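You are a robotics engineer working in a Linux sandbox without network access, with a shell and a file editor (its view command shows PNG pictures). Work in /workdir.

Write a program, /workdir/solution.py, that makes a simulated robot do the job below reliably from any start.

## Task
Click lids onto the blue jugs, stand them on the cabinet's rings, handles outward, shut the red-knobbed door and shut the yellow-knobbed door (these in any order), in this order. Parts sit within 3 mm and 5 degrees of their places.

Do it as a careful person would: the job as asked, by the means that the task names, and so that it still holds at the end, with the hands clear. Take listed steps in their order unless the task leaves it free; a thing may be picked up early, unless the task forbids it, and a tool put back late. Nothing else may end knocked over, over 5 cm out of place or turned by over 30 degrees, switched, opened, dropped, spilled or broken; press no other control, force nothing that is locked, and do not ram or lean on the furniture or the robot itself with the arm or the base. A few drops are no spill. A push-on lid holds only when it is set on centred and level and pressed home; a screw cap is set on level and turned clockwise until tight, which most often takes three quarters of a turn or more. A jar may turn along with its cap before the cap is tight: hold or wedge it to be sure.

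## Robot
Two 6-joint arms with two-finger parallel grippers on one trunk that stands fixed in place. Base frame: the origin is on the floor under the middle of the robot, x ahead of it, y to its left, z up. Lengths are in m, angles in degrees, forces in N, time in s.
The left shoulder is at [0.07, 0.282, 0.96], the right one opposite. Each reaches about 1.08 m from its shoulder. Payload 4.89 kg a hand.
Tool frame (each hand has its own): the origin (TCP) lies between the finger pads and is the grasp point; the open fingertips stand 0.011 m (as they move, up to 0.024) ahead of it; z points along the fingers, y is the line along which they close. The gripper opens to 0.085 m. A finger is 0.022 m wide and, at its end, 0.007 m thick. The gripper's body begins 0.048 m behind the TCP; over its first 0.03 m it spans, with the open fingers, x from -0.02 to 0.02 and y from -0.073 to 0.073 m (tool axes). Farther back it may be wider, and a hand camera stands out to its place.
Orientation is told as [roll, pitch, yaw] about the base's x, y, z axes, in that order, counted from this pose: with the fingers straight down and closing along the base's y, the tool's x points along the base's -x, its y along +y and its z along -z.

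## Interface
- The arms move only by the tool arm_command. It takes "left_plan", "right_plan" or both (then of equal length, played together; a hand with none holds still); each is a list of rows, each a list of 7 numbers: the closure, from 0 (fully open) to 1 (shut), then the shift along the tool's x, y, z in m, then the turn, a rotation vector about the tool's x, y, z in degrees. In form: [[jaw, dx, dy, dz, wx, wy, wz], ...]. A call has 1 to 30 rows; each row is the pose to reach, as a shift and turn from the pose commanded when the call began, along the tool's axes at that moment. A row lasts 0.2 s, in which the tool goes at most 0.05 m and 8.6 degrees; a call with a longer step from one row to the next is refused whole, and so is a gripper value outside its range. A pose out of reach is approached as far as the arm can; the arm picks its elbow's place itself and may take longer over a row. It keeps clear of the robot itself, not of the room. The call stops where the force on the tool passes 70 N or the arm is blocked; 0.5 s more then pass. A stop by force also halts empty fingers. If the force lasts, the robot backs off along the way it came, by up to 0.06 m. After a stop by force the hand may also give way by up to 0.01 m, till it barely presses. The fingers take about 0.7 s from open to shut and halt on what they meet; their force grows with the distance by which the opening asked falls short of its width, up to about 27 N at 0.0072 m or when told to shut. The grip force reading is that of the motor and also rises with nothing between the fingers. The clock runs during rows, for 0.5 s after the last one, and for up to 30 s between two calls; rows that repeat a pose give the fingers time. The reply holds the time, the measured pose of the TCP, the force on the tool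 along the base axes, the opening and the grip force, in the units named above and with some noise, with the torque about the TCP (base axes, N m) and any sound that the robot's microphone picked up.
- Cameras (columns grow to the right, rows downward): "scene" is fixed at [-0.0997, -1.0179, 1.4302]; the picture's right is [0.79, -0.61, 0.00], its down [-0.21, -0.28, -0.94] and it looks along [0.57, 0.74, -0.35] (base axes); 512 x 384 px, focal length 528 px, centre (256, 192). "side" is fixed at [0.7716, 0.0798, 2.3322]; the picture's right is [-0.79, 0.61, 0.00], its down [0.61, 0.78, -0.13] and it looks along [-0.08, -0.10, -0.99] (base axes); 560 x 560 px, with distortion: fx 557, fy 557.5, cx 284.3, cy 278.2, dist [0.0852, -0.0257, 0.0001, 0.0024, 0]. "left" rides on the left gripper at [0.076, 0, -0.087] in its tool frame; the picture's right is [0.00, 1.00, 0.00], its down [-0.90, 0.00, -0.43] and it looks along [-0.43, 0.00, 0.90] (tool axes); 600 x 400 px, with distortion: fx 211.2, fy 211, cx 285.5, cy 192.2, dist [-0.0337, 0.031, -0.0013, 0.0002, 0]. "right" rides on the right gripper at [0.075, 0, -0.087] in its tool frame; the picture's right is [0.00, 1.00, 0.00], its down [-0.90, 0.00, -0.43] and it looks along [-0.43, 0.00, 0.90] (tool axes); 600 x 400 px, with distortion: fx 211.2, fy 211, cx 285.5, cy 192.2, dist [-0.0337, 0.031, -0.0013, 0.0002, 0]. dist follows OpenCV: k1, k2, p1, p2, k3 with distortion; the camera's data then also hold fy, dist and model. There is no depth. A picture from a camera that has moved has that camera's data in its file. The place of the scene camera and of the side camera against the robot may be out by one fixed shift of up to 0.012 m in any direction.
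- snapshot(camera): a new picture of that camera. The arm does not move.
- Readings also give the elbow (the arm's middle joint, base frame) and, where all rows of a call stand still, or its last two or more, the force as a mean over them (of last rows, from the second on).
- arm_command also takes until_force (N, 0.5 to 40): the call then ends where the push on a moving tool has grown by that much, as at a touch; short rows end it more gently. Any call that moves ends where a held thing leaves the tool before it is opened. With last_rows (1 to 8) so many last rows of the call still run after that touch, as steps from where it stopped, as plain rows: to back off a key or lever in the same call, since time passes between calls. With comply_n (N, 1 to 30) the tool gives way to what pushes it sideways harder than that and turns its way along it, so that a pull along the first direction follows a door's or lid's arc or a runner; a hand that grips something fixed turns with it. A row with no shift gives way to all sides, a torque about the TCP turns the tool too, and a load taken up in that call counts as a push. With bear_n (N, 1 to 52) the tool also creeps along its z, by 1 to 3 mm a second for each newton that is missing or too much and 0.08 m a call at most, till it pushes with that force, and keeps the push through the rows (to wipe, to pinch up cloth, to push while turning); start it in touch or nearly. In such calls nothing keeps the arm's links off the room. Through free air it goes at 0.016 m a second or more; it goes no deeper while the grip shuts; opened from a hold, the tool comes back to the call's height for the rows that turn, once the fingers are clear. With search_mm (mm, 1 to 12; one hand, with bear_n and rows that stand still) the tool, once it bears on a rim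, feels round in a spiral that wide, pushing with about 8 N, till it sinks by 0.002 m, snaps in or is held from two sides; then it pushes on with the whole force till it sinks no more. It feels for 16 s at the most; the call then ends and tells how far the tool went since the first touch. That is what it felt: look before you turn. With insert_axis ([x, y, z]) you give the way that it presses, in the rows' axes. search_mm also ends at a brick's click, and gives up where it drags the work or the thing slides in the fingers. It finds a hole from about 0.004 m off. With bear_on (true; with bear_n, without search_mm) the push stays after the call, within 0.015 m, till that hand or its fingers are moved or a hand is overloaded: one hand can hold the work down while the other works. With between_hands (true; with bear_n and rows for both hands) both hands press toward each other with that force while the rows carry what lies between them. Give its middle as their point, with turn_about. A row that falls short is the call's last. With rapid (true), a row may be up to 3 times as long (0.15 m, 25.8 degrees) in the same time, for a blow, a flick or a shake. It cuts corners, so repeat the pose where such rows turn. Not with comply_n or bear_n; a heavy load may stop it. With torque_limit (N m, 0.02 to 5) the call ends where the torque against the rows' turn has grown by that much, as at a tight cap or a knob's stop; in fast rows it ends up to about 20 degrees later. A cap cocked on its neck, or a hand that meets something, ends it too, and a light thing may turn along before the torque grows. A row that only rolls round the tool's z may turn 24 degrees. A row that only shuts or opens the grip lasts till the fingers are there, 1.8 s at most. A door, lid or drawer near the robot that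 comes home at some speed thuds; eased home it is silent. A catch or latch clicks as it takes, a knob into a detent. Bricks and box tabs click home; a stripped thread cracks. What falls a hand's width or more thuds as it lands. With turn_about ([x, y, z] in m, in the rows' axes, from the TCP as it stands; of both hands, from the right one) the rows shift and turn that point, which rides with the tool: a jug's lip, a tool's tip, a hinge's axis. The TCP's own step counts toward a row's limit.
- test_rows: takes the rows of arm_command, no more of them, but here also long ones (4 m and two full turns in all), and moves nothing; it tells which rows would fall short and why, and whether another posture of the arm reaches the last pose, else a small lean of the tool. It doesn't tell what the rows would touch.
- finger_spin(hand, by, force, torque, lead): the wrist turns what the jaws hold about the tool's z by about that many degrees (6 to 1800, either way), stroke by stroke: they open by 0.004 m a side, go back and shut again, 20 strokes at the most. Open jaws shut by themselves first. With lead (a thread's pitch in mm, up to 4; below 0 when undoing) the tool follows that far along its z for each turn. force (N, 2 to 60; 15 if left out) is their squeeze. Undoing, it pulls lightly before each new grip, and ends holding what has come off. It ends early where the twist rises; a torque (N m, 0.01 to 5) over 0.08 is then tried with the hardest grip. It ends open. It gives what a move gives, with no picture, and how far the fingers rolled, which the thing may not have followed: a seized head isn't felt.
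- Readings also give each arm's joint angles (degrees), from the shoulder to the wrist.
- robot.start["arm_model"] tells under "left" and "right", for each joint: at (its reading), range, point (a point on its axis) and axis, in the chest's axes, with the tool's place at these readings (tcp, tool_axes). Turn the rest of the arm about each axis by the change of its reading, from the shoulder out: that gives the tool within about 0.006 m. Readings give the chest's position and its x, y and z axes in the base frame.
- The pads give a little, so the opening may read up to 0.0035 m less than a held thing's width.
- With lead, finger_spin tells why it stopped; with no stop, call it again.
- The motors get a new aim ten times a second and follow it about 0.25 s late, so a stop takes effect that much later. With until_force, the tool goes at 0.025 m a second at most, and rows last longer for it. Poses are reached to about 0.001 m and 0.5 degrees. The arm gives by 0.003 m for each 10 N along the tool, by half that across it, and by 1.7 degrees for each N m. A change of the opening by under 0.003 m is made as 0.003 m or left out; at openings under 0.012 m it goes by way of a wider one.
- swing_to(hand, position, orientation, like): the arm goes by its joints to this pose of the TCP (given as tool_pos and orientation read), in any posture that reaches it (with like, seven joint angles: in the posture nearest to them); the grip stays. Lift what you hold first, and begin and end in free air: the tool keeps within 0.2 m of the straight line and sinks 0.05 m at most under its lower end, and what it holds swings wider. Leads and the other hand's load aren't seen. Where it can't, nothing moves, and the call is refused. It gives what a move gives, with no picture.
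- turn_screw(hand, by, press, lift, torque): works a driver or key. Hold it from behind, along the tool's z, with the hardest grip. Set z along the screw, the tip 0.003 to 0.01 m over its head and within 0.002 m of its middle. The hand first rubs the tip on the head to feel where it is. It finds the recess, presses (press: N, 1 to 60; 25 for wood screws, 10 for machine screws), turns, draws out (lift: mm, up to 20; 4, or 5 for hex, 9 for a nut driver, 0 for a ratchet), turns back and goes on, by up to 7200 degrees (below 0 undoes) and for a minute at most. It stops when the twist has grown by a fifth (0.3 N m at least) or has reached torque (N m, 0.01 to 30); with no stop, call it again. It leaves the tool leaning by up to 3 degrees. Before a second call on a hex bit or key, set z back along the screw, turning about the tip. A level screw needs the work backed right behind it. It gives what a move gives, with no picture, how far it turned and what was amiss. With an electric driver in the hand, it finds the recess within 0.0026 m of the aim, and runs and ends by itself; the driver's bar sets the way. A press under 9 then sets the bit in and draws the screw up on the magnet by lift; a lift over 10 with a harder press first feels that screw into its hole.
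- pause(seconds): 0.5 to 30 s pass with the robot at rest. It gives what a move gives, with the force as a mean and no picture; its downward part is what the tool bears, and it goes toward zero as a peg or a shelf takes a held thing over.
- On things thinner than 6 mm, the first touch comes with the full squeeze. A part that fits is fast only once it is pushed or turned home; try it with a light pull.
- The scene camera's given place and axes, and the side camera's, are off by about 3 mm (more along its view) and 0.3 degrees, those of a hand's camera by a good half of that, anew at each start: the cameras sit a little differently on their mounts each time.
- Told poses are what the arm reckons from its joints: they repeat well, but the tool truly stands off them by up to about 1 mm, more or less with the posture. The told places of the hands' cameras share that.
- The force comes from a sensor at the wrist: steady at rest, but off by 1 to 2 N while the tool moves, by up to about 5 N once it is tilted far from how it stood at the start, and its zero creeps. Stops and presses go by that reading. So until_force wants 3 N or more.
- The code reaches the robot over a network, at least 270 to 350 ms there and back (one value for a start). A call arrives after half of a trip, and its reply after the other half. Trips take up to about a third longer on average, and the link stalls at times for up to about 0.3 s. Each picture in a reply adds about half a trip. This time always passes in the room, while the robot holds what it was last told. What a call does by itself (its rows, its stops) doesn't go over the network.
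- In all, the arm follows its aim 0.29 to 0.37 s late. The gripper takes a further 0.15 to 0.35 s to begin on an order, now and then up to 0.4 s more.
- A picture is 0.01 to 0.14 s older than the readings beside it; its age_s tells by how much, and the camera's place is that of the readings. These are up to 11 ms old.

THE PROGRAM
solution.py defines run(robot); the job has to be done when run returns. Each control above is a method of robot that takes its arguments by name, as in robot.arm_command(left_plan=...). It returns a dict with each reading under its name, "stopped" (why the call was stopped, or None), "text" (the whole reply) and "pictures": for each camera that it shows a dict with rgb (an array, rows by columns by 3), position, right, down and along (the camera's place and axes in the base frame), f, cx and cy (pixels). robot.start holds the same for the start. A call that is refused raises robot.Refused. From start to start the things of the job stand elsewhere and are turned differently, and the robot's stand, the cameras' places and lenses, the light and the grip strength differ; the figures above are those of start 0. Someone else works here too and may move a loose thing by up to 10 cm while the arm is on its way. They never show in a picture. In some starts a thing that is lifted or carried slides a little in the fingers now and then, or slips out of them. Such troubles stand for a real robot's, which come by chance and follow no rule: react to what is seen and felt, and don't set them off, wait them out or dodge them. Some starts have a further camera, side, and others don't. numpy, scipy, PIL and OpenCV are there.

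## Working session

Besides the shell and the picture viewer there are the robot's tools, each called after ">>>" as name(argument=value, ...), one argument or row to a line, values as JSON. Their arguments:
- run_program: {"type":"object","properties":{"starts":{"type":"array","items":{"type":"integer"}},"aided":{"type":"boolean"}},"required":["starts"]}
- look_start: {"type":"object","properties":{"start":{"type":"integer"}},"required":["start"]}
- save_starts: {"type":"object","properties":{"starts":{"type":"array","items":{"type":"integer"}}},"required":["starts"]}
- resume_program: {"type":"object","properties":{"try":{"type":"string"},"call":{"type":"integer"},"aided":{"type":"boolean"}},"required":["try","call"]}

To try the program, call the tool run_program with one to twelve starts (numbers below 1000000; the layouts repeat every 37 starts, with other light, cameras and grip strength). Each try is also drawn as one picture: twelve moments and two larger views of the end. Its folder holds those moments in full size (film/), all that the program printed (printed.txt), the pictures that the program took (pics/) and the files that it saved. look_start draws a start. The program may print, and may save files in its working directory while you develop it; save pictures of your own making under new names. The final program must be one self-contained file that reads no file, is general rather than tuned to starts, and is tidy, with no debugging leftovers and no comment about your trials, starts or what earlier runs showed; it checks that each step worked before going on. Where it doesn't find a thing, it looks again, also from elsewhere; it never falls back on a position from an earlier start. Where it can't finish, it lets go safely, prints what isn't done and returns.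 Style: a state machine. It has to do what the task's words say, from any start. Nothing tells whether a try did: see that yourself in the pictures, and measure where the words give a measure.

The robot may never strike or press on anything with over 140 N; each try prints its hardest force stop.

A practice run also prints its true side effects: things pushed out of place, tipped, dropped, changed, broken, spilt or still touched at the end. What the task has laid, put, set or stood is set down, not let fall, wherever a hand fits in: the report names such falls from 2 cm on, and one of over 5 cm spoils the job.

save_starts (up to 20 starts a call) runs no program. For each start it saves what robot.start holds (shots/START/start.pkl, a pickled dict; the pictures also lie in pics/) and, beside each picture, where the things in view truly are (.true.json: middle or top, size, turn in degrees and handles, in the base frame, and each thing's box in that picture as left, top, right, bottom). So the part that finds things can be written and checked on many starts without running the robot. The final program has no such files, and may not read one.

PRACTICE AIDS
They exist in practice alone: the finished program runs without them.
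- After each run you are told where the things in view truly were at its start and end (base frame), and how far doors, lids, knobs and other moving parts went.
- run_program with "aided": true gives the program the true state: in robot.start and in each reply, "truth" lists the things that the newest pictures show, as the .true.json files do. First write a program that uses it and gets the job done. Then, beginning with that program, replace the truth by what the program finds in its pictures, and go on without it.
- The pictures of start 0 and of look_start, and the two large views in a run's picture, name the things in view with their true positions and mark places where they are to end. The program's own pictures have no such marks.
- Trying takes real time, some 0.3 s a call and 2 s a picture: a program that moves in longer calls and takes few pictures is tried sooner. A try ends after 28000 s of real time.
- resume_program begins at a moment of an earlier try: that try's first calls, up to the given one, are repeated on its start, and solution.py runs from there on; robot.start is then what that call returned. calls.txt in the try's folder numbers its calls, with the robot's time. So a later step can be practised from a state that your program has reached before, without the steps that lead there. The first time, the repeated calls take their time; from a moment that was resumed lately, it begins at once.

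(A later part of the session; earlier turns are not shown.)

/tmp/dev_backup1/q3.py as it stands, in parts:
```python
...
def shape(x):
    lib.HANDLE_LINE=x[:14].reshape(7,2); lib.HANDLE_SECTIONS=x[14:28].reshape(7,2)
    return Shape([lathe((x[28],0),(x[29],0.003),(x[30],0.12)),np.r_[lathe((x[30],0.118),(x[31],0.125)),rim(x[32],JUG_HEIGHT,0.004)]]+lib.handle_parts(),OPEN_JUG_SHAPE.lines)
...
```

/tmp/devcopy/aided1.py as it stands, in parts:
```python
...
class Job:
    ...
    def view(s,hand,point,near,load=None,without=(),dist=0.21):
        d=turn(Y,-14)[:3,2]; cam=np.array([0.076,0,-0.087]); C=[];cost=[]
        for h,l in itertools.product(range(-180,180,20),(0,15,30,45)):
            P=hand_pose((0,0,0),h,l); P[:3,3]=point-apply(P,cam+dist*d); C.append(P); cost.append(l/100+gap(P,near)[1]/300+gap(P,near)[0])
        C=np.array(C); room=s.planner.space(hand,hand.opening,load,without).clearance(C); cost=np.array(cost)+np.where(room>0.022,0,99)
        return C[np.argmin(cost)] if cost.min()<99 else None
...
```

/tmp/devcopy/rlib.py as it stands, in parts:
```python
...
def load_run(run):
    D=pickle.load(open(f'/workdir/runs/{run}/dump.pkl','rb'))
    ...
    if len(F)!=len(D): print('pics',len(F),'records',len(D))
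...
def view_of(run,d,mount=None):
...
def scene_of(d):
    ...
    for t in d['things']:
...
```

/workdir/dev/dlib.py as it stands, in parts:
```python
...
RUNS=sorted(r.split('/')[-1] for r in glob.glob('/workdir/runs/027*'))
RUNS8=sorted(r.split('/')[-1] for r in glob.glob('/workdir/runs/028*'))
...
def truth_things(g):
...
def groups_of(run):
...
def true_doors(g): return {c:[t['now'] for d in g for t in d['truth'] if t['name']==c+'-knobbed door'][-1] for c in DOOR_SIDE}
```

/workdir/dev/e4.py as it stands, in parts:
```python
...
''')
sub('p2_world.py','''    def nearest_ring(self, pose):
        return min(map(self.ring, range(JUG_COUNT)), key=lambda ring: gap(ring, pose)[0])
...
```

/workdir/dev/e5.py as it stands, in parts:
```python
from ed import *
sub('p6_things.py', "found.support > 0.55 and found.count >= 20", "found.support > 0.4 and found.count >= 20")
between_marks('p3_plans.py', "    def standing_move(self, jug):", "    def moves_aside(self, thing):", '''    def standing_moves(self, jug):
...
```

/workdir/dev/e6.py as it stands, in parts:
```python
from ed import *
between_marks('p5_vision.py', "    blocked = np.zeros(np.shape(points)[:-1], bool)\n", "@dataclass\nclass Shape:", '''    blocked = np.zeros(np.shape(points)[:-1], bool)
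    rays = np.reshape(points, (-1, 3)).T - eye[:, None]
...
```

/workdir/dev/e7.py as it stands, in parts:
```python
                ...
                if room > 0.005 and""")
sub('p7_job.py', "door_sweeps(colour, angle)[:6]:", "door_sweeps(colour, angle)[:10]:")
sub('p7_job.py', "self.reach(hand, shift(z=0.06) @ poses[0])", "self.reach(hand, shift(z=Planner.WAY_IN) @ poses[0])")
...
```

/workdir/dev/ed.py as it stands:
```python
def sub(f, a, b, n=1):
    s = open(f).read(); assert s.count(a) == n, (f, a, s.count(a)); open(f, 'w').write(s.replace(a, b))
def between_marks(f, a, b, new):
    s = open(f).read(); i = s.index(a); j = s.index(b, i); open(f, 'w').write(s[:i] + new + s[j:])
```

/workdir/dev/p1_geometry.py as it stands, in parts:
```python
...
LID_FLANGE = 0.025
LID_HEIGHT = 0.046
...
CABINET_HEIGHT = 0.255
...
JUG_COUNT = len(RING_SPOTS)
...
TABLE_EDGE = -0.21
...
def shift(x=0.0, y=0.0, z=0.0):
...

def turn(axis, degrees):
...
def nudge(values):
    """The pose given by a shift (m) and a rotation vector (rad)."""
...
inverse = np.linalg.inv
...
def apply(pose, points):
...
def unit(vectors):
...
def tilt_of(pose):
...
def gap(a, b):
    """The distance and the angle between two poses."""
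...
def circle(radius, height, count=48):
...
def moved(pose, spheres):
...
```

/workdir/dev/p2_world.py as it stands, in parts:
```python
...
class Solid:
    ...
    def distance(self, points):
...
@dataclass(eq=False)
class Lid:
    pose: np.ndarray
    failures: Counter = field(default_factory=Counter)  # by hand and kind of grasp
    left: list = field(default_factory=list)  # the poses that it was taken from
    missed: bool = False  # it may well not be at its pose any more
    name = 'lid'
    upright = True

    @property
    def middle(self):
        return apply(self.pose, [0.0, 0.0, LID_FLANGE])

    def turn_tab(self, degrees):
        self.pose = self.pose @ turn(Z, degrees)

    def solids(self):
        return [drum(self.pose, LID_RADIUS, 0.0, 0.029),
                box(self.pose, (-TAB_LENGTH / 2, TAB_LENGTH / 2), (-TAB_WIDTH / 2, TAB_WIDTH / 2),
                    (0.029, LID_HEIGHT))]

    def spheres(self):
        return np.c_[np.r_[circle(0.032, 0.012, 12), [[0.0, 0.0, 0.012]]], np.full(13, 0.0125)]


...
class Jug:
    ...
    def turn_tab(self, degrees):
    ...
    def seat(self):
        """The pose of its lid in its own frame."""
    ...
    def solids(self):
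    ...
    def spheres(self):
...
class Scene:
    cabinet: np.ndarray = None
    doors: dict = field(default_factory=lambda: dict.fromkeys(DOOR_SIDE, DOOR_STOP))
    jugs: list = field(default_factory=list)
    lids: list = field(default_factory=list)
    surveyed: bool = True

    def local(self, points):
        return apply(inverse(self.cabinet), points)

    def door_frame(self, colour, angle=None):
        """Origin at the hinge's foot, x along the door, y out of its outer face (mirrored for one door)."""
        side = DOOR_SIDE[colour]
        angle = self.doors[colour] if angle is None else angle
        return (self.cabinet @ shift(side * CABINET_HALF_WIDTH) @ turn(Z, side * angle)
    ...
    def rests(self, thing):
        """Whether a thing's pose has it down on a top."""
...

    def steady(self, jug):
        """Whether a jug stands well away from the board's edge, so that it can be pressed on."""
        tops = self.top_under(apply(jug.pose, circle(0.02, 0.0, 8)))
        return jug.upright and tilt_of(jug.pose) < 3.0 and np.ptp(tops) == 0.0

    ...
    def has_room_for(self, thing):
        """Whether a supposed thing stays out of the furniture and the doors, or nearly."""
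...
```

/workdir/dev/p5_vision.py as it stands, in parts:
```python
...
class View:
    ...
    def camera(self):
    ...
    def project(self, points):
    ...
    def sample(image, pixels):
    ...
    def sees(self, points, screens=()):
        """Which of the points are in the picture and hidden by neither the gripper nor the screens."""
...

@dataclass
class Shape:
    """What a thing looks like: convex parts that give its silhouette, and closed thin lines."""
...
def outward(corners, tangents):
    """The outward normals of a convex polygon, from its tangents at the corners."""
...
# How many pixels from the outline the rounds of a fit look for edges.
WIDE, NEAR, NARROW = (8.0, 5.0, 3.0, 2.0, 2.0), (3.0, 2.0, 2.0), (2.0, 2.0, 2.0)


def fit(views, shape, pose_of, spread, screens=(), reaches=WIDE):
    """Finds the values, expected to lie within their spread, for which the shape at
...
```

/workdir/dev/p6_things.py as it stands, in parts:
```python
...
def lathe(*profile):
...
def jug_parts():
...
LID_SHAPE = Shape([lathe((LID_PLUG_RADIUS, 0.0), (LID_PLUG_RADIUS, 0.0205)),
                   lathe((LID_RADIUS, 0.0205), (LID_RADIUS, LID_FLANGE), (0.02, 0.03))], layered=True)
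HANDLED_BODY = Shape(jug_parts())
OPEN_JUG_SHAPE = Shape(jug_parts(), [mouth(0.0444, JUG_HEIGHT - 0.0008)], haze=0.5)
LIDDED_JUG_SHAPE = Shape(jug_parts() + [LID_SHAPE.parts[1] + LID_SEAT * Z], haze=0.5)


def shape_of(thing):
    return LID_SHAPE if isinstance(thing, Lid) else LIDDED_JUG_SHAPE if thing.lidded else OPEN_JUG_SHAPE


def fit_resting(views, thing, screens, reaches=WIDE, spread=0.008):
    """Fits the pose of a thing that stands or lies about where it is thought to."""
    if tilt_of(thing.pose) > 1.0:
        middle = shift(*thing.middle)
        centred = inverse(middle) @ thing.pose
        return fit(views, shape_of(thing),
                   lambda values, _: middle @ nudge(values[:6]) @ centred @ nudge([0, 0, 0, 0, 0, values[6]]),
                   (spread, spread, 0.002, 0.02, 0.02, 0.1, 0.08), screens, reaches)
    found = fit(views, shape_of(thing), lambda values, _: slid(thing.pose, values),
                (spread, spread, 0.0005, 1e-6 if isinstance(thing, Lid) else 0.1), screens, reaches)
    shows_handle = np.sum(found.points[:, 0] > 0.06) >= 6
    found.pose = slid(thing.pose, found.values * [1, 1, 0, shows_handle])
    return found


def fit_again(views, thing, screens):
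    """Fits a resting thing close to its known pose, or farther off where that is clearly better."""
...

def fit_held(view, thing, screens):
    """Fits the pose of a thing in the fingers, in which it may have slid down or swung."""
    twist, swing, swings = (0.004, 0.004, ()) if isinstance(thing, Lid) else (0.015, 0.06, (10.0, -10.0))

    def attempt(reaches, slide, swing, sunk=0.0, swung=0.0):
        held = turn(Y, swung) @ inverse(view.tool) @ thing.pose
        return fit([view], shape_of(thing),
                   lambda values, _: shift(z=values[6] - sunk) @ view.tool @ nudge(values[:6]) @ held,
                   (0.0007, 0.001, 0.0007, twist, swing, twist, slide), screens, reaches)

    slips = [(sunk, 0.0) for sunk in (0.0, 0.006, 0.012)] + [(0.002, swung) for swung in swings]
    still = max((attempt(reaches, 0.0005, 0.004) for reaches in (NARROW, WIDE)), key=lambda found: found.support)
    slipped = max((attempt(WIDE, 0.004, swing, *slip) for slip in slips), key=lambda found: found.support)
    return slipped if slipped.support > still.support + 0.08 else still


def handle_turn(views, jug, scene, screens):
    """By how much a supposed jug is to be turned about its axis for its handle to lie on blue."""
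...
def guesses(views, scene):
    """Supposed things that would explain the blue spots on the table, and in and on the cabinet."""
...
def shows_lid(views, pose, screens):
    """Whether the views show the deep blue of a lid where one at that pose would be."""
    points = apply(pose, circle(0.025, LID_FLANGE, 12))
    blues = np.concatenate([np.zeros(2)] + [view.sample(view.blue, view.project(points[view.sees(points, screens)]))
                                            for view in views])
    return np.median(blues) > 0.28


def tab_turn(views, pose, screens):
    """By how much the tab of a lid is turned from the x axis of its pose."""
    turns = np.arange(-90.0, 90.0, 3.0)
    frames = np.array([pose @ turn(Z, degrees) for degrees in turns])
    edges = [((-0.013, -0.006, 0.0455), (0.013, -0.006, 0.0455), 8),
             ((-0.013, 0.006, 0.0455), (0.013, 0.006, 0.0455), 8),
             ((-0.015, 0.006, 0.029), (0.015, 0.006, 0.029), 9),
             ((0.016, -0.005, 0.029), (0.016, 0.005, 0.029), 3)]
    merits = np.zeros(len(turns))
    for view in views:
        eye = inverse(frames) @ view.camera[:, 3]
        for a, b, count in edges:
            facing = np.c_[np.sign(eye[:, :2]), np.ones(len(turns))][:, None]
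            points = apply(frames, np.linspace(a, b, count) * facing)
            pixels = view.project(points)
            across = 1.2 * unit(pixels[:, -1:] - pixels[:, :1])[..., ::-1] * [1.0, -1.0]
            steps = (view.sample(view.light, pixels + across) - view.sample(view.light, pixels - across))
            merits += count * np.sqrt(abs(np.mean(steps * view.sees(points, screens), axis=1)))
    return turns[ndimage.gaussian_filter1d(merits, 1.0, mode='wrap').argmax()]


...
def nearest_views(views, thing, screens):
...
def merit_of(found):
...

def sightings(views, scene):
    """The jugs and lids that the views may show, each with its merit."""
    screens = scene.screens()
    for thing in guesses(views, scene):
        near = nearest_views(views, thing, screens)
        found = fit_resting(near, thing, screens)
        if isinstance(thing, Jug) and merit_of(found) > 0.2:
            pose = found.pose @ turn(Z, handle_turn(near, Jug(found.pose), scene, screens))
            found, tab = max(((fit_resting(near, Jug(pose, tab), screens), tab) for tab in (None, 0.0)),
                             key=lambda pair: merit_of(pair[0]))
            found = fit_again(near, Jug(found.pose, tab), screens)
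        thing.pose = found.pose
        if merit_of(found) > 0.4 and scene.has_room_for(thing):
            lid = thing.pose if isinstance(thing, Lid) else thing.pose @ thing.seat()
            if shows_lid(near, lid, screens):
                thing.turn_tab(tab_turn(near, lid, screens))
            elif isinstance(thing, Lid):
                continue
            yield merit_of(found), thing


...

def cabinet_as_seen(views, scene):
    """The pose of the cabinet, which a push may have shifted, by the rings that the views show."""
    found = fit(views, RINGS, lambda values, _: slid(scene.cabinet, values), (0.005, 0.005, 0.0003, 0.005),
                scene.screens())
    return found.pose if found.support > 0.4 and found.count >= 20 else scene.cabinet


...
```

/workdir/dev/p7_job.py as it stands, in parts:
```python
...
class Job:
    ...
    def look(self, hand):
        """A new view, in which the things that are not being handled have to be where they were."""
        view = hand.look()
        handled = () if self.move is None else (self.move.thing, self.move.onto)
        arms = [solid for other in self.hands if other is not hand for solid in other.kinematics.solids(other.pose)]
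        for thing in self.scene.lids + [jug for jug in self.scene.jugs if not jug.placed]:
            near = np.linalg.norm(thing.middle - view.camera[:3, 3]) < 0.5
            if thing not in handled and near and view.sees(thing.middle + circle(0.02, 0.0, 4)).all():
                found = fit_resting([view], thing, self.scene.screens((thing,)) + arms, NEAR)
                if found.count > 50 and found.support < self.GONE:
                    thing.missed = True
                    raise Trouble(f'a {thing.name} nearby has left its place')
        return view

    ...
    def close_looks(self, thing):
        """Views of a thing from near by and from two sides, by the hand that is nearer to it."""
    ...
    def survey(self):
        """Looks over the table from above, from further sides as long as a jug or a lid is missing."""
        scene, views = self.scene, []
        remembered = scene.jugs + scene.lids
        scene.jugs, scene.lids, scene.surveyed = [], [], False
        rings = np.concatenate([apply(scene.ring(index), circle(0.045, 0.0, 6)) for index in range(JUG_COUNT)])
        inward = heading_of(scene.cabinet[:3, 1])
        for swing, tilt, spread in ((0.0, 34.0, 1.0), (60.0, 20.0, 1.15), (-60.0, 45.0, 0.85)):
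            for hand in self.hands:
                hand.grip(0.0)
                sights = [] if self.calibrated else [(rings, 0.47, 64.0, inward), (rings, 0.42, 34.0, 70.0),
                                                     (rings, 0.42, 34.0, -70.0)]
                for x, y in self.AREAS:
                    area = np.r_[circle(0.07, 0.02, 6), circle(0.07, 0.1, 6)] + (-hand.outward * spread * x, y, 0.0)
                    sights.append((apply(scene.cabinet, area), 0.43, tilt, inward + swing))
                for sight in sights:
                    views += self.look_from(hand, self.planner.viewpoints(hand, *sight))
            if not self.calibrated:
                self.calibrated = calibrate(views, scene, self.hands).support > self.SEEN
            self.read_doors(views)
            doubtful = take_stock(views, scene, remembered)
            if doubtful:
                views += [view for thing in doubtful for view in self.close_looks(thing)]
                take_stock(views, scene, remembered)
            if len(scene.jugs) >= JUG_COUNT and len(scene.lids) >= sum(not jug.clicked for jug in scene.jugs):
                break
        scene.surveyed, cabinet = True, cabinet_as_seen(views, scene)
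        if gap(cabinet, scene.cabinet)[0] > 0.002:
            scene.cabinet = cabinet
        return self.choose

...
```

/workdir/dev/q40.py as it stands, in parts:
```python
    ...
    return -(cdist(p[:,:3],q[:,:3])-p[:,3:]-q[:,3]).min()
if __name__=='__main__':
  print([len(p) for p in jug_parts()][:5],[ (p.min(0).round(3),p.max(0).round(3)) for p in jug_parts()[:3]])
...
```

```bash
cd /workdir/dev; mkdir -p ../bak_1400; cp p[1-7]_*.py ../bak_1400/; sed -n 16,26p p6_things.py; cat > e8.py <<'E'
from ed import *
# ---- world
sub('p2_world.py', """class Lid:
    pose: np.ndarray
""", """class Lid:
    pose: np.ndarray
    upright: bool = True  # whether it stands level on a top
""")
sub('p2_world.py', """    name = 'lid'
    upright = True
""", """    name = 'lid'
""")
sub('p2_world.py', """@dataclass
class Scene:""", """def collide(one, other):
    \"\"\"Whether two supposed things of a kind can't both be there.\"\"\"
    a, b = (moved(thing.pose, thing.spheres()) for thing in (one, other))
    return (cdist(a[:, :3], b[:, :3]) - a[:, 3:] - b[:, 3]).min() < -0.012


@dataclass
class Scene:""")
sub('p2_world.py', """    surveyed: bool = True
""", """    lost: list = field(default_factory=list)  # the things that the last survey did not find again
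    surveyed: bool = True
""")
sub('p2_world.py', """    def steady(self, jug):""", """    def off_things(self, points):
        \"\"\"How far each point is from the jugs and lids.\"\"\"
        distances = [solid.distance(points) for thing in self.jugs + self.lids for solid in thing.solids()]
        return np.min([np.ones(np.shape(points)[:-1])] + distances, axis=0)

    def steady(self, jug):""")
# ---- vision
sub('p5_vision.py', "WIDE, NEAR, NARROW = (8.0, 5.0, 3.0, 2.0, 2.0), (3.0, 2.0, 2.0), (2.0, 2.0, 2.0)\n",
    "LOOSE, WIDE = (14.0, 10.0, 7.0, 5.0, 3.0, 2.0), (8.0, 5.0, 3.0, 2.0, 2.0)\nNEAR, NARROW = (3.0, 2.0, 2.0), (2.0, 2.0, 2.0)\n")
sub('p6_things.py', """HANDLED_BODY = Shape(jug_parts())
""", """TUMBLED_LID_SHAPE = Shape(LID_SHAPE.parts + [lathe((0.011, 0.03), (0.011, LID_HEIGHT))])
BODY = Shape(jug_parts()[:2], haze=0.5)
HANDLED_BODY = Shape(jug_parts())
""")
sub('p6_things.py', """def shape_of(thing):
    return LID_SHAPE if isinstance(thing, Lid) else LIDDED_JUG_SHAPE if thing.lidded else OPEN_JUG_SHAPE
""", """DEEP_BLUE = 0.28  # a lid is bluer than this, a jug paler
SURE, LIKELY = 0.55, 0.4  # merits of a sighting


def shape_of(thing):
    if isinstance(thing, Lid):
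        return LID_SHAPE if thing.upright else TUMBLED_LID_SHAPE
    return LIDDED_JUG_SHAPE if thing.lidded else OPEN_JUG_SHAPE
""")
sub('p6_things.py', "haze=0.5)\n\n\nDEEP_BLUE", "haze=0.5)\nDEEP_BLUE")
sub('p6_things.py', """    if tilt_of(thing.pose) > 1.0:
        middle""", """    if tilt_of(thing.pose) > 1.0 or not thing.upright:
        middle""")
sub('p6_things.py', """def fit_held(view, thing, screens):""", """def fit_tumbled(views, thing, screens, reaches=WIDE, shape=None):
    \"\"\"Fits the pose of a thing that may lean any way.\"\"\"
    middle = shift(*thing.middle)
    centred = inverse(middle) @ thing.pose
    return fit(views, shape or shape_of(thing), lambda values, _: middle @ nudge(values) @ centred,
               [0.01] * 3 + [0.25] * 3, screens, reaches)


def fit_held(view, thing, screens):""")
sub('p6_things.py', """    twist, swing, swings = (0.004, 0.004, ()) if isinstance(thing, Lid) else (0.015, 0.06, (10.0, -10.0))
""", """    twist, swing, swings = 0.015, 0.06, (10.0, -10.0)
    if isinstance(thing, Lid):
        twist, swing, swings = (0.004, 0.004, ()) if thing.upright else (0.06, swing, swings)
""")
sub('p6_things.py', "np.median(blues) > 0.28", "np.median(blues) > DEEP_BLUE")
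between_marks('p6_things.py', "def sightings(views, scene):", "def cabinet_as_seen", '''def fit_jug(views, pose, scene, fitter):
    """Finds the handle of a jug whose body is at a pose, and whether it has a lid; returns it with its merit."""
    screens = scene.screens()
    pose = pose @ turn(Z, handle_turn(views, Jug(pose), scene, screens))
    jug = max((Jug(fitter(views, Jug(pose, tab), screens).pose, tab) for tab in (None, 0.0)),
              key=lambda jug: merit_of(fit_resting(views, jug, screens, NARROW)))
    found = fit_again(views, jug, screens)
    jug.pose, seat = found.pose, found.pose @ jug.seat()
    if merit_of(found) > LIKELY and shows_lid(views, seat, screens):
        jug.turn_tab(tab_turn(views, seat, screens))
    return jug, merit_of(found)


def resting_things(views, scene):
    """The jugs and lids that may stand or lie on a top, each with its merit."""
    screens = scene.screens()
    for thing in guesses(views, scene):
        near = nearest_views(views, thing, screens)
        found = fit_resting(near, thing, screens)
        if isinstance(thing, Jug) and merit_of(found) > 0.2:
            yield fit_jug(near, found.pose, scene, fit_resting)
        elif merit_of(found) > LIKELY and shows_lid(near, found.pose, screens):
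            yield Lid(found.pose @ turn(Z, tab_turn(near, found.pose, screens))), merit_of(found)


def tumbled_jugs(views, scene):
    """Further jugs that may lean on something, each with its merit."""
    screens = scene.screens()
    for thing in guesses(views, scene):
        if isinstance(thing, Jug) and scene.off_things(thing.middle) > 0.0:
            near = nearest_views(views, thing, screens)
            found = fit_tumbled(near, thing, screens, LOOSE, BODY)
            if merit_of(found) > 0.25:
                yield fit_jug(near, found.pose, scene, fit_tumbled)


def deep_blue_spots(views, scene):
    """The places, away from the known things, that nearly all views show in the deep blue of a lid."""
    grid = np.mgrid[-0.8:0.8:0.015, TABLE_EDGE:0.27:0.015, -0.005:CABINET_HEIGHT + 0.06:0.015]
    points, screens = apply(scene.cabinet, np.moveaxis(grid, 0, -1)), scene.screens()
    seen = np.array([view.sees(points, screens) for view in views])
    blue = seen & [view.sample(view.blue, view.project(points)) > DEEP_BLUE for view in views]
    share = blue.sum(axis=0) / (seen.sum(axis=0) + 0.5) * (scene.off_things(points) > 0.008)
    mass = ndimage.gaussian_filter(share ** 4, 1.0)
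    peaks = np.argwhere((mass == ndimage.maximum_filter(mass, 7)) & (mass > 0.15))
    return points[tuple(peaks[np.argsort(-mass[tuple(peaks.T)])[:5]].T)]


def tumbled_lids(views, scene):
    """Further lids that may lie any way, or on something, each with its merit."""
    screens = scene.screens()
    ways = [turn(Z, heading) @ turn(Y, tilt) @ shift(z=-0.018)
            for tilt, step in ((0, 360), (40, 90), (80, 45), (120, 60), (155, 90), (180, 360))
            for heading in range(0, 360, step)]
    for point in deep_blue_spots(views, scene):
        near = nearest_views(views, Lid(shift(*point - LID_FLANGE * Z)), screens)
        fits = [fit_tumbled(near, Lid(shift(*point) @ way, False), screens, LOOSE) for way in ways]
        found = max((fit_tumbled(near, Lid(found.pose, False), screens) for found in sorted(fits, key=merit_of)[-6:]),
                    key=merit_of)
        yield Lid(found.pose @ turn(Z, tab_turn(near, found.pose, screens)), False), merit_of(found)


def unmoved_things(views, scene, remembered):
    """The remembered things that are still about where they were, or hidden on their rings; each with its merit."""
    for thing in (thing for thing in remembered if not thing.missed):
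        screens = Scene(scene.cabinet, scene.doors, [other for other in remembered if other is not thing]).screens()
        found = fit_again(nearest_views(views, thing, screens), thing, screens)
        if merit_of(found) > 0.45:
            thing.pose = found.pose
            yield thing, merit_of(found) + 0.1
        elif isinstance(thing, Jug) and thing.placed and min(scene.doors.values()) < 45.0:
            yield thing, 1.0


def likeliest(merits, kind, least, scene):
    """The supposed things of a kind, up to their number, that have the most merit and room side by side."""
    chosen = []
    for thing in sorted(merits, key=merits.get, reverse=True):
        if (isinstance(thing, kind) and merits[thing] > least and scene.has_room_for(thing)
                and not any(collide(thing, other) for other in chosen)):
            chosen.append(thing)
    return chosen[:JUG_COUNT]


def inherit(things, lost):
    """Takes each of the things for the nearest lost one that is like it; gives the pairs."""
    for thing in things:
        alike = [old for old in lost if old.name == thing.name]
        if alike:
            old = min(alike, key=lambda old: np.linalg.norm(old.middle - thing.middle)
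                      + (isinstance(old, Jug) and old.lidded != thing.lidded))
            lost.remove(old)
            thing.failures = old.failures
            yield thing, old


def take_stock(views, scene, remembered):
    """Puts the jugs and lids that the views show into the scene, with what is remembered of them;
    returns the merit of each."""
    def add_tumbled(sightings):
        merits.update({thing: merit - 0.05 for thing, merit in sightings
                       if tilt_of(thing.pose) > 6.0 or not scene.rests(thing)})

    scene.jugs, scene.lids = [], []
    merits = dict([*resting_things(views, scene), *unmoved_things(views, scene, remembered)])
    scene.jugs = likeliest(merits, Jug, SURE + 0.05, scene)
    if len(scene.jugs) < JUG_COUNT:
        add_tumbled(tumbled_jugs(views, scene))
    scene.jugs = likeliest(merits, Jug, LIKELY, scene)
    scene.lost = [thing for thing in remembered if thing not in scene.jugs]
    unsure_of_lid = []
    for jug, old in inherit([jug for jug in scene.jugs if jug not in remembered], scene.lost):
        unsure_of_lid += [jug] * (not jug.lidded)
        jug.clicked = old.clicked
        if not (jug.lidded and jug.upright):
            jug.tab = old.tab
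    for jug in scene.jugs:
        jug.tab = jug.tab if jug.clicked else None

    def loose_lids(things, least):
        bare = replace(scene, lids=[])
        return likeliest({thing: merits[thing] for thing in things if bare.off_things(thing.middle) > 0.0},
                         Lid, least, scene)

    scene.lids = loose_lids(set(merits) & set(remembered), SURE)
    add_tumbled(tumbled_lids(views, scene))
    if len(loose_lids(merits, SURE)) > JUG_COUNT - sum(jug.clicked for jug in scene.jugs + scene.lost if jug.name == 'jug'):
        for jug in unsure_of_lid:
            jug.tab, jug.clicked = None, False
    scene.lids = loose_lids(merits, LIKELY)[:JUG_COUNT - sum(jug.clicked for jug in scene.jugs)]
    scene.lost = [thing for thing in scene.lost if thing not in scene.lids]
    list(inherit([lid for lid in scene.lids if lid not in remembered], scene.lost))
    return {thing: merits[thing] for thing in scene.jugs + scene.lids}


''')
E
python e8.py; cat > tstock.py <<'E'
from dlib import *
def cases(runs):
    for run in runs:
        D=load_run(run); ns=list(D); seen=[]
        for k,g in enumerate(groups_of(run)):
            if not k: continue
            jugs,lids=truth_things(g); odd=[t for t in jugs+lids if tilt_of(t.pose)>2 or (0.74<t.pose[2,3]<0.8)]
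            new=[t for t in odd if all(np.linalg.norm(t.middle-s)>0.005 for s in seen)]; seen+=[t.middle for t in odd]
            if not new and len(jugs)==3 and len(lids)+sum(j.lidded for j in jugs)==3 and not ALL: continue
            before=D[ns[ns.index(g[0]['n'])-1]]; S,th=scene_of(before); S.doors=true_doors(g)
            if th is not None: th.missed=True
            yield run,k,g,S,jugs+lids,new
import os; ALL=os.environ.get('ALL')
def report(S,truth,merits):
    out=[]; used=set(); good=True
    for t in S.jugs+S.lids:
        c=[u for u in truth if type(u)==type(t)]
        m=min(c,key=lambda u:np.linalg.norm(u.middle-t.middle),default=None); d=np.linalg.norm(m.middle-t.middle)*1000 if m else 999
        if d>=30 or m in used: out.append('FALSE %s%s t%.0f m%.2f'%(t.name,S.local(t.middle).round(2),tilt_of(t.pose),merits[t])); good=False; continue
        used.add(m); a=np.degrees(np.arccos(min(1,m.pose[:3,2]@t.pose[:3,2]))) if isinstance(t,Lid) else gap(m.pose,t.pose)[1]
        bad=d>6 or a>8 or (isinstance(t,Jug) and t.lidded!=m.lidded); good&=not bad
        if bad or tilt_of(m.pose)>2 or 0.74<m.pose[2,3]<0.8 or merits[t]<0.6 or not t.upright: out.append('%s%s%s t%.0f d%.1f a%.0f m%.2f'%('BAD '*int(bad),t.name,'*'*(not t.upright),tilt_of(m.pose),d,a,merits[t]))
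    miss=[m for m in truth if m not in used]
    return good and not miss,' | '.join(out)+''.join(' MISSING %s%s t%.0f'%(m.name,S.local(m.middle).round(2),tilt_of(m.pose)) for m in miss)
if __name__=='__main__':
    runs=[r for r in RUNS+RUNS8 if len(sys.argv)<3 or r[-2:] in sys.argv[2:]]
    for run,k,g,S,truth,new in cases(runs[int(sys.argv[1])::2] if sys.argv[1]!='a' else runs):
        V=[view_of(run,d) for d in g]; rem=S.jugs+S.lids; t=time.time(); M=take_stock(V,S,rem); ok,txt=report(S,truth,M)
        print('ok ' if ok else 'BAD',run[-2:],k,len(V),'%.0fs'%(time.time()-t),txt,flush=True)
E
export OMP_NUM_THREADS=1; python tstock.py 0 > o1.txt 2>&1 & python tstock.py 1 > o2.txt 2>&1; wait; cat o1.txt o2.txt | sort -k2,3
```

```text
def jug_parts():
    along = unit(np.gradient(HANDLE[:, :2], axis=0))
    corners = [(out * a, side * b) for a, b in ((0.5, 0.3), (0.225, 0.5)) for out in (1, -1) for side in (1, -1)]
    sections = [[(r + out * thick * up, side * wide, h - out * thick * ahead) for out, side in corners]
                for (r, h, thick, wide), (ahead, up) in zip(HANDLE, along)]
    return [lathe((JUG_FOOT_RADIUS, 0.0), (0.0366, 0.004), (0.0429, 0.12)),
            np.r_[lathe((0.0429, 0.118), (0.0443, 0.121)), mouth(JUG_RIM_RADIUS, JUG_HEIGHT)],
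            *(np.array(a + b) for a, b in zip(sections, sections[1:]))]


ok  38 4 8 15s lid* t1 d1.1 a1 m0.65 | lid t0 d1.2 a0 m0.59
ok  38 5 10 13s lid* t78 d0.8 a0 m0.65
ok  39 1 10 15s lid* t77 d1.6 a1 m0.77
ok  39 2 12 14s lid* t77 d2.7 a2 m0.68 | lid* t14 d1.7 a2 m0.67
ok  41 2 10 18s lid* t114 d1.5 a1 m0.70
ok  41 3 10 16s lid* t116 d1.3 a2 m0.71
ok  41 5 8 19s lid t12 d1.7 a2 m0.85
ok  44 1 10 19s lid* t180 d1.4 a2 m0.89
ok  46 3 10 13s lid* t20 d1.1 a2 m0.81
ok  46 4 10 12s lid* t5 d1.5 a1 m0.68
ok  46 5 8 13s lid t5 d1.5 a2 m0.88
ok  47 3 10 19s lid* t49 d1.6 a1 m0.78
ok  49 4 10 20s lid* t79 d0.5 a2 m0.73
ok  49 5 10 18s lid* t38 d1.5 a2 m0.75 | lid t79 d1.1 a2 m0.73
ok  51 5 8 17s 
ok  55 1 10 25s jug* t93 d1.5 a1 m0.78
ok  55 3 9 42s jug* t93 d1.5 a1 m0.92
ok  56 1 10 20s jug* t93 d2.2 a1 m0.78
ok  56 2 10 18s jug* t93 d1.6 a1 m0.98 | jug* t98 d2.4 a2 m0.80
ok  56 3 10 20s jug* t93 d1.5 a1 m0.96 | jug* t98 d1.4 a2 m0.93 | jug* t86 d2.3 a1 m0.77
ok  57 2 9 31s 
ok  59 1 24 33s jug t17 d1.8 a1 m0.69
ok  61 1 10 17s jug* t92 d1.0 a1 m0.78
ok  61 3 12 19s jug* t86 d1.7 a1 m0.76 | jug* t86 d2.2 a1 m0.73
ok  62 2 10 22s jug* t86 d1.6 a1 m0.78
ok  63 1 18 21s jug* t97 d1.1 a1 m0.74
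ok  63 2 10 19s jug* t98 d1.3 a1 m0.94 | jug* t94 d3.1 a0 m0.81
ok  66 2 9 40s 
ok  67 1 10 20s jug* t84 d1.6 a1 m0.79
BAD 41 4 10 16s BAD lid* t12 d15.8 a159 m0.72
BAD 42 1 8 20s BAD lid* t1 d14.2 a17 m0.60 | lid t0 d3.3 a0 m0.50
BAD 43 5 10 15s BAD lid* t0 d8.9 a172 m0.93 | FALSE lid[-0.29  0.01  0.03] t0 m0.79 MISSING lid[0.29 0.02 0.02] t153
BAD 44 2 8 16s lid* t180 d1.5 a1 m0.90 | FALSE lid[-0.27  0.    0.03] t0 m0.50
BAD 44 3 8 14s lid* t180 d2.3 a1 m0.89 | FALSE lid[-0.27  0.    0.03] t0 m0.49
BAD 44 4 8 16s lid* t180 d2.2 a1 m0.92 | FALSE lid[-0.27  0.    0.03] t0 m0.51
BAD 44 5 8 17s lid* t180 d2.1 a1 m0.91 | FALSE lid[-0.27  0.    0.03] t0 m0.52
BAD 58 1 28 33s BAD jug* t81 d27.5 a61 m0.41
BAD 58 2 30 21s BAD jug* t94 d1.8 a2 m0.69
BAD 64 1 12 22s jug* t86 d0.8 a1 m0.73 | BAD jug* t86 d12.4 a2 m0.69 MISSING jug[-0.27  0.13  0.03] t86
BAD 64 2 10 24s BAD jug* t86 d18.0 a4 m0.76 | BAD jug* t86 d0.9 a0 m0.72
BAD 64 3 12 40s jug* t86 d0.8 a1 m0.70 | BAD jug* t86 d12.3 a4 m0.69 MISSING jug[-0.34  0.13  0.03] t86
BAD 67 2 25 43s jug* t84 d2.1 a2 m0.93 | FALSE jug[0.35 0.2  0.04] t89 m0.40
```

```bash
cd /workdir/dev; cat > q41.py <<'E'
from tstock import *
def tab_merits(views, pose, screens):
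    turns = np.arange(-90.0, 90.0, 3.0)
    frames = np.array([pose @ turn(Z, degrees) for degrees in turns])
    edges = [((-0.013, -0.006, 0.0455), (0.013, -0.006, 0.0455), 8),((-0.013, 0.006, 0.0455), (0.013, 0.006, 0.0455), 8),((-0.015, 0.006, 0.029), (0.015, 0.006, 0.029), 9),((0.016, -0.005, 0.029), (0.016, 0.005, 0.029), 3)]
    merits = np.zeros(len(turns))
    for view in views:
        eye = inverse(frames) @ view.camera[:, 3]
        for a, b, count in edges:
            facing = np.c_[np.sign(eye[:, :2]), np.ones(len(turns))][:, None]
            points = apply(frames, np.linspace(a, b, count) * facing)
            pixels = view.project(points)
            across = 1.2 * unit(pixels[:, -1:] - pixels[:, :1])[..., ::-1] * [1.0, -1.0]
            steps = (view.sample(view.light, pixels + across) - view.sample(view.light, pixels - across))
            merits += count * np.sqrt(abs(np.mean(steps * view.sees(points, screens), axis=1)))
    m=ndimage.gaussian_filter1d(merits, 1.0, mode='wrap')/28/len(views)
    return m.max(), np.median(m)
def ring_ev(views,pose,r,h,screens):
    out=[]
    for v in views:
        P=apply(pose,circle(r,h,48)); e=apply(inverse(pose),v.camera[:3,3])
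        p=circle(r,h,48); t=h/(h-e[2]); q=p+t*(e-p); ok=(np.hypot(q[:,0],q[:,1])<0.037)&v.sees(P,screens)
        px=v.project(P); n=outward(px,np.roll(px,-1,0)-np.roll(px,1,0))
        s=v.sample(v.light,px+1.2*n)-v.sample(v.light,px-1.2*n)
        out+=list(np.sqrt(abs(s[ok])))
    return np.mean(out) if out else 0
for run,k,g,S,truth,new in cases(RUNS):
    V=[view_of(run,d) for d in g]
    for t in [t for t in truth if isinstance(t,Lid) and (tilt_of(t.pose)<50 or tilt_of(t.pose)>130) and (t in new or k==5)]:
        S.jugs=[u for u in truth if isinstance(u,Jug)]; S.lids=[u for u in truth if isinstance(u,Lid) and u is not t and u.middle[2]>t.middle[2]-0.01]; scr=S.screens()
        near=nearest_views(V,t,scr); out=[]
        for flip in (0,180):
            p=t.pose@shift(z=0.015)@turn(Y,flip)@shift(z=-0.015)
            f=fit_tumbled(near,Lid(p,False),scr); f=fit_tumbled(near,Lid(f.pose,False),scr)
            up=tilt_of(f.pose)<90
            out.append('%.2f '%merit_of(f)+('tab %.2f/%.2f'%tab_merits(near,f.pose,scr) if up else 'cup %.2f'%ring_ev(near,f.pose,0.040,0.022,scr)))
        print(run[-2:],k,'t%3.0f'%tilt_of(t.pose),len(near),'%.2f'%np.linalg.norm(near[0].camera[:3,3]-t.middle),'true:',out[0],' flipped:',out[1])
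E
python q41.py; cat > q42.py <<'E'
from tstock import *
for run,k,g,S,truth,new in cases([r for r in RUNS8 if r[-2:] in ('58','64')]):
    if k!=2: continue
    print(run,'rem',[(t.name,S.local(t.middle).round(2),getattr(t,'clicked',''),t.missed) for t in S.jugs+S.lids]); print('truth',[(t.name,S.local(t.middle).round(2),getattr(t,'lidded','')) for t in truth])
    V=[view_of(run,d) for d in g]; M=take_stock(V,S,S.jugs+S.lids); print('got',[(t.name,S.local(t.middle).round(2),getattr(t,'clicked',''),round(M[t],2)) for t in S.jugs+S.lids])
E
python q42.py
```

```text
38 4 t  1 4 0.41 true: 0.69 tab 0.53/0.30  flipped: 0.55 cup 0.17
38 5 t  0 4 0.33 true: 0.83 tab 0.40/0.22  flipped: 0.63 cup 0.15
38 5 t  0 4 0.41 true: 0.80 tab 0.46/0.26  flipped: 0.63 cup 0.17
39 2 t 14 4 0.30 true: 0.72 tab 0.49/0.27  flipped: 0.57 cup 0.32
41 4 t 12 4 0.30 true: 0.81 tab 0.44/0.23  flipped: 0.77 cup 0.28
41 5 t  0 4 0.47 true: 0.83 tab 0.49/0.27  flipped: 0.70 cup 0.15
41 5 t 12 4 0.46 true: 0.71 tab 0.53/0.25  flipped: 0.60 cup 0.34
42 1 t  1 3 0.45 true: 0.60 tab 0.29/0.25  flipped: 0.63 cup 0.20
43 5 t  0 1 0.46 true: 0.86 tab 0.45/0.31  flipped: 0.98 cup 0.00
43 5 t153 4 0.30 true: 0.84 cup 0.37  flipped: 0.69 tab 0.22/0.19
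43 5 t  0 4 0.45 true: 0.74 tab 0.29/0.23  flipped: 0.72 cup 0.13
44 1 t180 4 0.30 true: 0.93 cup 0.30  flipped: 0.89 tab 0.20/0.16
44 5 t  0 4 0.47 true: 0.77 tab 0.42/0.23  flipped: 0.66 cup 0.15
44 5 t180 3 0.45 true: 0.95 cup 0.27  flipped: 0.86 tab 0.20/0.16
46 3 t 20 4 0.30 true: 0.86 tab 0.44/0.21  flipped: 0.70 cup 0.16
46 4 t  5 4 0.30 true: 0.72 tab 0.47/0.23  flipped: 0.58 cup 0.15
46 5 t  0 2 0.45 true: 0.62 tab 0.17/0.12  flipped: 0.64 cup 0.31
46 5 t  5 4 0.44 true: 0.74 tab 0.46/0.25  flipped: 0.65 cup 0.14
47 3 t 49 4 0.30 true: 0.83 tab 0.35/0.18  flipped: 0.75 cup 0.16
49 5 t  0 4 0.31 true: 0.66 tab 0.21/0.19  flipped: 0.62 cup 0.24
49 5 t 38 4 0.30 true: 0.80 tab 0.40/0.29  flipped: 0.66 cup 0.20
51 5 t  0 4 0.46 true: 0.81 tab 0.33/0.18  flipped: 0.75 cup 0.14
51 5 t  0 2 0.44 true: 0.85 tab 0.39/0.32  flipped: 0.77 cup 0.23
028_start58 rem [('jug', array([ 0.36, -0.08,  0.07]), False, False), ('jug', array([-0.28,  0.12,  0.07]), False, False), ('lid', array([ 0.13, -0.12,  0.03]), '', False), ('lid', array([-0.28,  0.12,  0.2 ]), '', True)]
truth [('jug', array([-0.28,  0.12,  0.07]), False), ('jug', array([-0.  , -0.01,  0.05]), True), ('jug', array([ 0.36, -0.08,  0.07]), False), ('lid', array([-0.11, -0.11,  0.03]), ''), ('lid', array([ 0.12, -0.12,  0.03]), '')]
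got [('jug', array([ 0.36, -0.08,  0.07]), False, 0.91), ('jug', array([-0.28,  0.12,  0.07]), False, 0.8), ('jug', array([-0.  , -0.01,  0.05]), False, 0.69), ('lid', array([ 0.13, -0.12,  0.03]), '', 0.97), ('lid', array([-0.11, -0.11,  0.03]), '', 0.82)]
028_start64 rem [('jug', array([ 0.38, -0.1 ,  0.07]), False, False), ('jug', array([-0.51,  0.06,  0.03]), False, False), ('jug', array([-0.28,  0.13,  0.04]), True, False), ('lid', array([ 0.38, -0.1 ,  0.2 ]), '', True), ('lid', array([ 0.13, -0.12,  0.03]), '', False)]
truth [('jug', array([-0.32,  0.13,  0.03]), False), ('jug', array([-0.51,  0.06,  0.03]), True), ('jug', array([ 0.38, -0.09,  0.07]), False), ('lid', array([ 0.  , -0.12,  0.03]), ''), ('lid', array([ 0.12, -0.12,  0.03]), '')]
got [('jug', array([ 0.38, -0.1 ,  0.07]), False, 0.86), ('jug', array([-0.3 ,  0.13,  0.04]), True, 0.76), ('jug', array([-0.51,  0.06,  0.03]), False, 0.72), ('lid', array([ 0.13, -0.12,  0.03]), '', 0.9), ('lid', array([ 0.  , -0.12,  0.03]), '', 0.82)]
```

```bash
cd /workdir/dev; cat > e9.py <<'E'
from ed import *
sub('p2_world.py', """    return (cdist(a[:, :3], b[:, :3]) - a[:, 3:] - b[:, 3]).min() < -0.012
""", """    return (np.linalg.norm(one.middle - other.middle) < 0.02
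            or (cdist(a[:, :3], b[:, :3]) - a[:, 3:] - b[:, 3]).min() < -0.012)
""")
sub('p2_world.py', "# the things that the last survey did not find again", "# the jugs that the last survey did not find again")
between_marks('p6_things.py', "def tab_turn(views, pose, screens):", "    turns = np.arange(-90.0, 90.0, 3.0)", '''def find_tab(views, pose, screens):
    """By how much the tab of a lid is turned from the x axis of its pose, and how plainly it shows."""
''')
sub('p6_things.py', """    for view in views:
        eye = inverse(frames) @ view.camera[:, 3]
""", """    for view in (view for view in views if apply(inverse(pose), view.camera[:3, 3])[2] > LID_HEIGHT):
        eye = inverse(frames) @ view.camera[:, 3]
""")
sub('p6_things.py', """    return turns[ndimage.gaussian_filter1d(merits, 1.0, mode='wrap').argmax()]
""", """    merits = ndimage.gaussian_filter1d(merits, 1.0, mode='wrap') / max(28 * len(views), 1)
    return turns[merits.argmax()], merits.max() - np.median(merits)
""")
sub('p6_things.py', "jug.turn_tab(tab_turn(views, seat, screens))", "jug.turn_tab(find_tab(views, seat, screens)[0])")
sub('p6_things.py', "turn(Z, tab_turn(near, found.pose, screens))), merit_of(found)\n\n\ndef tumbled_jugs", "turn(Z, find_tab(near, found.pose, screens)[0])), merit_of(found)\n\n\ndef tumbled_jugs")
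sub('p6_things.py', """def tumbled_jugs(views, scene):
    \"\"\"Further jugs that may lean on something, each with its merit.\"\"\"
""", """def out_of_true(thing, scene):
    return tilt_of(thing.pose) > 6.0 or not scene.rests(thing)


def tumbled_jugs(views, scene):
    \"\"\"Further jugs that may lean on something, each with its merit.\"\"\"
""")
sub('p6_things.py', """                yield fit_jug(near, found.pose, scene, fit_tumbled)
""", """                jug, merit = fit_jug(near, found.pose, scene, fit_tumbled)
                if out_of_true(jug, scene):
                    yield jug, merit - 0.05
""")
between_marks('p6_things.py', "        found = max((fit_tumbled(near, Lid(found.pose, False)", "def unmoved_things", '''        fits = [fit_tumbled(near, Lid(found.pose, False), screens) for found in sorted(fits, key=merit_of)[-6:]]
        tabs = [find_tab(near, found.pose, screens) for found in fits]
        best = np.argmax([merit_of(found) + max(plainness - 0.06, 0.0) for found, (_, plainness) in zip(fits, tabs)])
        lid = Lid(fits[best].pose @ turn(Z, tabs[best][0]), False)
        if out_of_true(lid, scene):
            yield lid, merit_of(fits[best]) - 0.05


''')
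between_marks('p6_things.py', "def likeliest(", "def cabinet_as_seen", '''def likeliest(merits, kind, least, scene):
    """The supposed things of a kind, up to their number, that have the most merit and room beside each other."""
    chosen, beside = [], Scene(jugs=scene.jugs if kind is Lid else [])
    for thing in sorted(merits, key=merits.get, reverse=True):
        if (isinstance(thing, kind) and merits[thing] > least and scene.has_room_for(thing)
                and beside.off_things(thing.middle) > 0.002 and not any(collide(thing, other) for other in chosen)):
            chosen.append(thing)
    return chosen[:JUG_COUNT]


def inherit(things, remembered):
    """Takes each new one of the things for the likest remembered one that is missing; returns the others of these."""
    def unlikeness(old):
        return np.linalg.norm(old.middle - thing.middle) + (isinstance(old, Jug) and old.lidded != thing.lidded)

    missing = [old for old in remembered if old not in things]
    for thing in things:
        if thing not in remembered and missing:
            old = missing.pop(np.argmin([unlikeness(old) for old in missing]))
            thing.failures = old.failures
            if isinstance(old, Jug) and old.clicked:
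                thing.clicked, thing.tab = True, thing.tab if thing.lidded and thing.upright else old.tab
    return missing


def take_stock(views, scene, jugs, lids):
    """Puts the jugs and lids that the views show into the scene, with what is known of the remembered ones;
    returns the merit of each."""
    scene.jugs, scene.lids = [], []
    merits = dict([*resting_things(views, scene), *unmoved_things(views, scene, jugs + lids)])
    scene.jugs = likeliest(merits, Jug, SURE + 0.05, scene)
    if len(scene.jugs) < JUG_COUNT:
        merits.update(tumbled_jugs(views, scene))
        scene.jugs = likeliest(merits, Jug, LIKELY, scene)
    looking_bare = [jug for jug in scene.jugs if not jug.lidded]
    scene.lost = inherit(scene.jugs, jugs)
    for jug in scene.jugs:
        jug.tab = jug.tab if jug.clicked else None
    scene.lids = likeliest({lid: merits[lid] for lid in lids if lid in merits}, Lid, SURE, scene)
    merits.update(tumbled_lids(views, scene))
    if len(likeliest(merits, Lid, SURE, scene)) + sum(jug.clicked for jug in jugs) > JUG_COUNT:
        for jug in looking_bare:
            jug.tab, jug.clicked = None, False
    scene.lids = likeliest(merits, Lid, LIKELY, scene)[:JUG_COUNT - sum(jug.clicked for jug in scene.jugs)]
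    inherit(scene.lids, lids)
    return {thing: merits[thing] for thing in scene.jugs + scene.lids}


''')
sub('tstock.py', "rem=S.jugs+S.lids; t=time.time(); M=take_stock(V,S,rem)", "t=time.time(); M=take_stock(V,S,S.jugs,S.lids)")
# ---- job
sub('p7_job.py', """        for thing in self.scene.lids + [jug for jug in self.scene.jugs if not jug.placed]:
""", """        loose = self.scene.lids + [jug for jug in self.scene.jugs if not jug.placed]
        for thing in loose if self.scene.surveyed else ():
""")
sub('p7_job.py', """        remembered = scene.jugs + scene.lids
""", """        jugs, lids = scene.jugs + scene.lost, scene.lids
""")
between_marks('p7_job.py', "            doubtful = take_stock(", "        scene.surveyed, cabinet", """            merits = take_stock(views, scene, jugs, lids)
            doubtful = [thing for thing, merit in merits.items()
                        if thing not in jugs + lids and (merit < SURE or not thing.upright)]
            if doubtful:
                views += [view for thing in doubtful for view in self.close_looks(thing)]
                merits = take_stock(views, scene, jugs, lids)
            sure = [thing for thing, merit in merits.items() if merit > SURE]
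            if len(sure) + sum(jug.clicked for jug in scene.jugs) == 2 * JUG_COUNT:
                break
""")
E
python e9.py; export OMP_NUM_THREADS=1; python tstock.py 0 > o1.txt 2>&1 & python tstock.py 1 > o2.txt 2>&1; wait; cat o1.txt o2.txt | sort -k2,3 | grep -v '^ok  [56]'
```

```text
ok  38 4 8 16s lid* t1 d1.1 a1 m0.65 | lid t0 d1.2 a0 m0.59
ok  38 5 10 14s lid* t78 d0.8 a0 m0.65
ok  39 1 10 16s lid* t77 d1.6 a1 m0.77
ok  39 2 12 15s lid* t77 d2.7 a2 m0.68 | lid* t14 d1.7 a2 m0.67
ok  41 2 10 20s lid* t114 d1.5 a1 m0.70
ok  41 3 10 18s lid* t116 d1.3 a2 m0.71
ok  41 4 10 17s lid* t12 d2.1 a1 m0.69
ok  41 5 8 21s lid t12 d1.7 a2 m0.85
ok  44 1 10 20s lid* t180 d1.4 a2 m0.89
ok  44 2 8 17s lid* t180 d1.5 a1 m0.90
ok  44 3 8 14s lid* t180 d2.3 a1 m0.89
ok  44 4 8 16s lid* t180 d2.2 a1 m0.92
ok  44 5 8 18s lid* t180 d2.1 a1 m0.91
ok  46 3 10 14s lid* t20 d1.1 a2 m0.81
ok  46 4 10 15s lid* t5 d1.5 a1 m0.68
ok  46 5 8 14s lid t5 d1.5 a2 m0.88
ok  47 3 10 21s lid* t49 d1.6 a1 m0.78
ok  49 4 10 21s lid* t79 d0.5 a2 m0.73
ok  49 5 10 19s lid* t38 d1.5 a2 m0.75 | lid t79 d1.1 a2 m0.73
BAD 42 1 8 21s BAD lid* t1 d14.2 a17 m0.60 | lid t0 d3.3 a0 m0.50
BAD 43 5 10 17s BAD lid* t0 d8.9 a172 m0.93 | lid* t153 d1.3 a3 m0.72
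BAD 58 1 28 32s BAD jug* t81 d27.5 a61 m0.41
BAD 58 2 30 21s BAD jug* t94 d1.8 a2 m0.69
BAD 64 1 12 23s jug* t86 d0.8 a1 m0.73 | BAD jug* t86 d12.4 a2 m0.69 MISSING jug[-0.27  0.13  0.03] t86
BAD 64 2 10 24s BAD jug* t86 d18.0 a4 m0.76 | BAD jug* t86 d0.9 a0 m0.72
BAD 64 3 12 41s jug* t86 d0.8 a1 m0.70 | BAD jug* t86 d12.3 a4 m0.69 MISSING jug[-0.34  0.13  0.03] t86
BAD 67 2 25 43s jug* t84 d2.1 a2 m0.93 | FALSE jug[0.35 0.2  0.04] t89 m0.40
```

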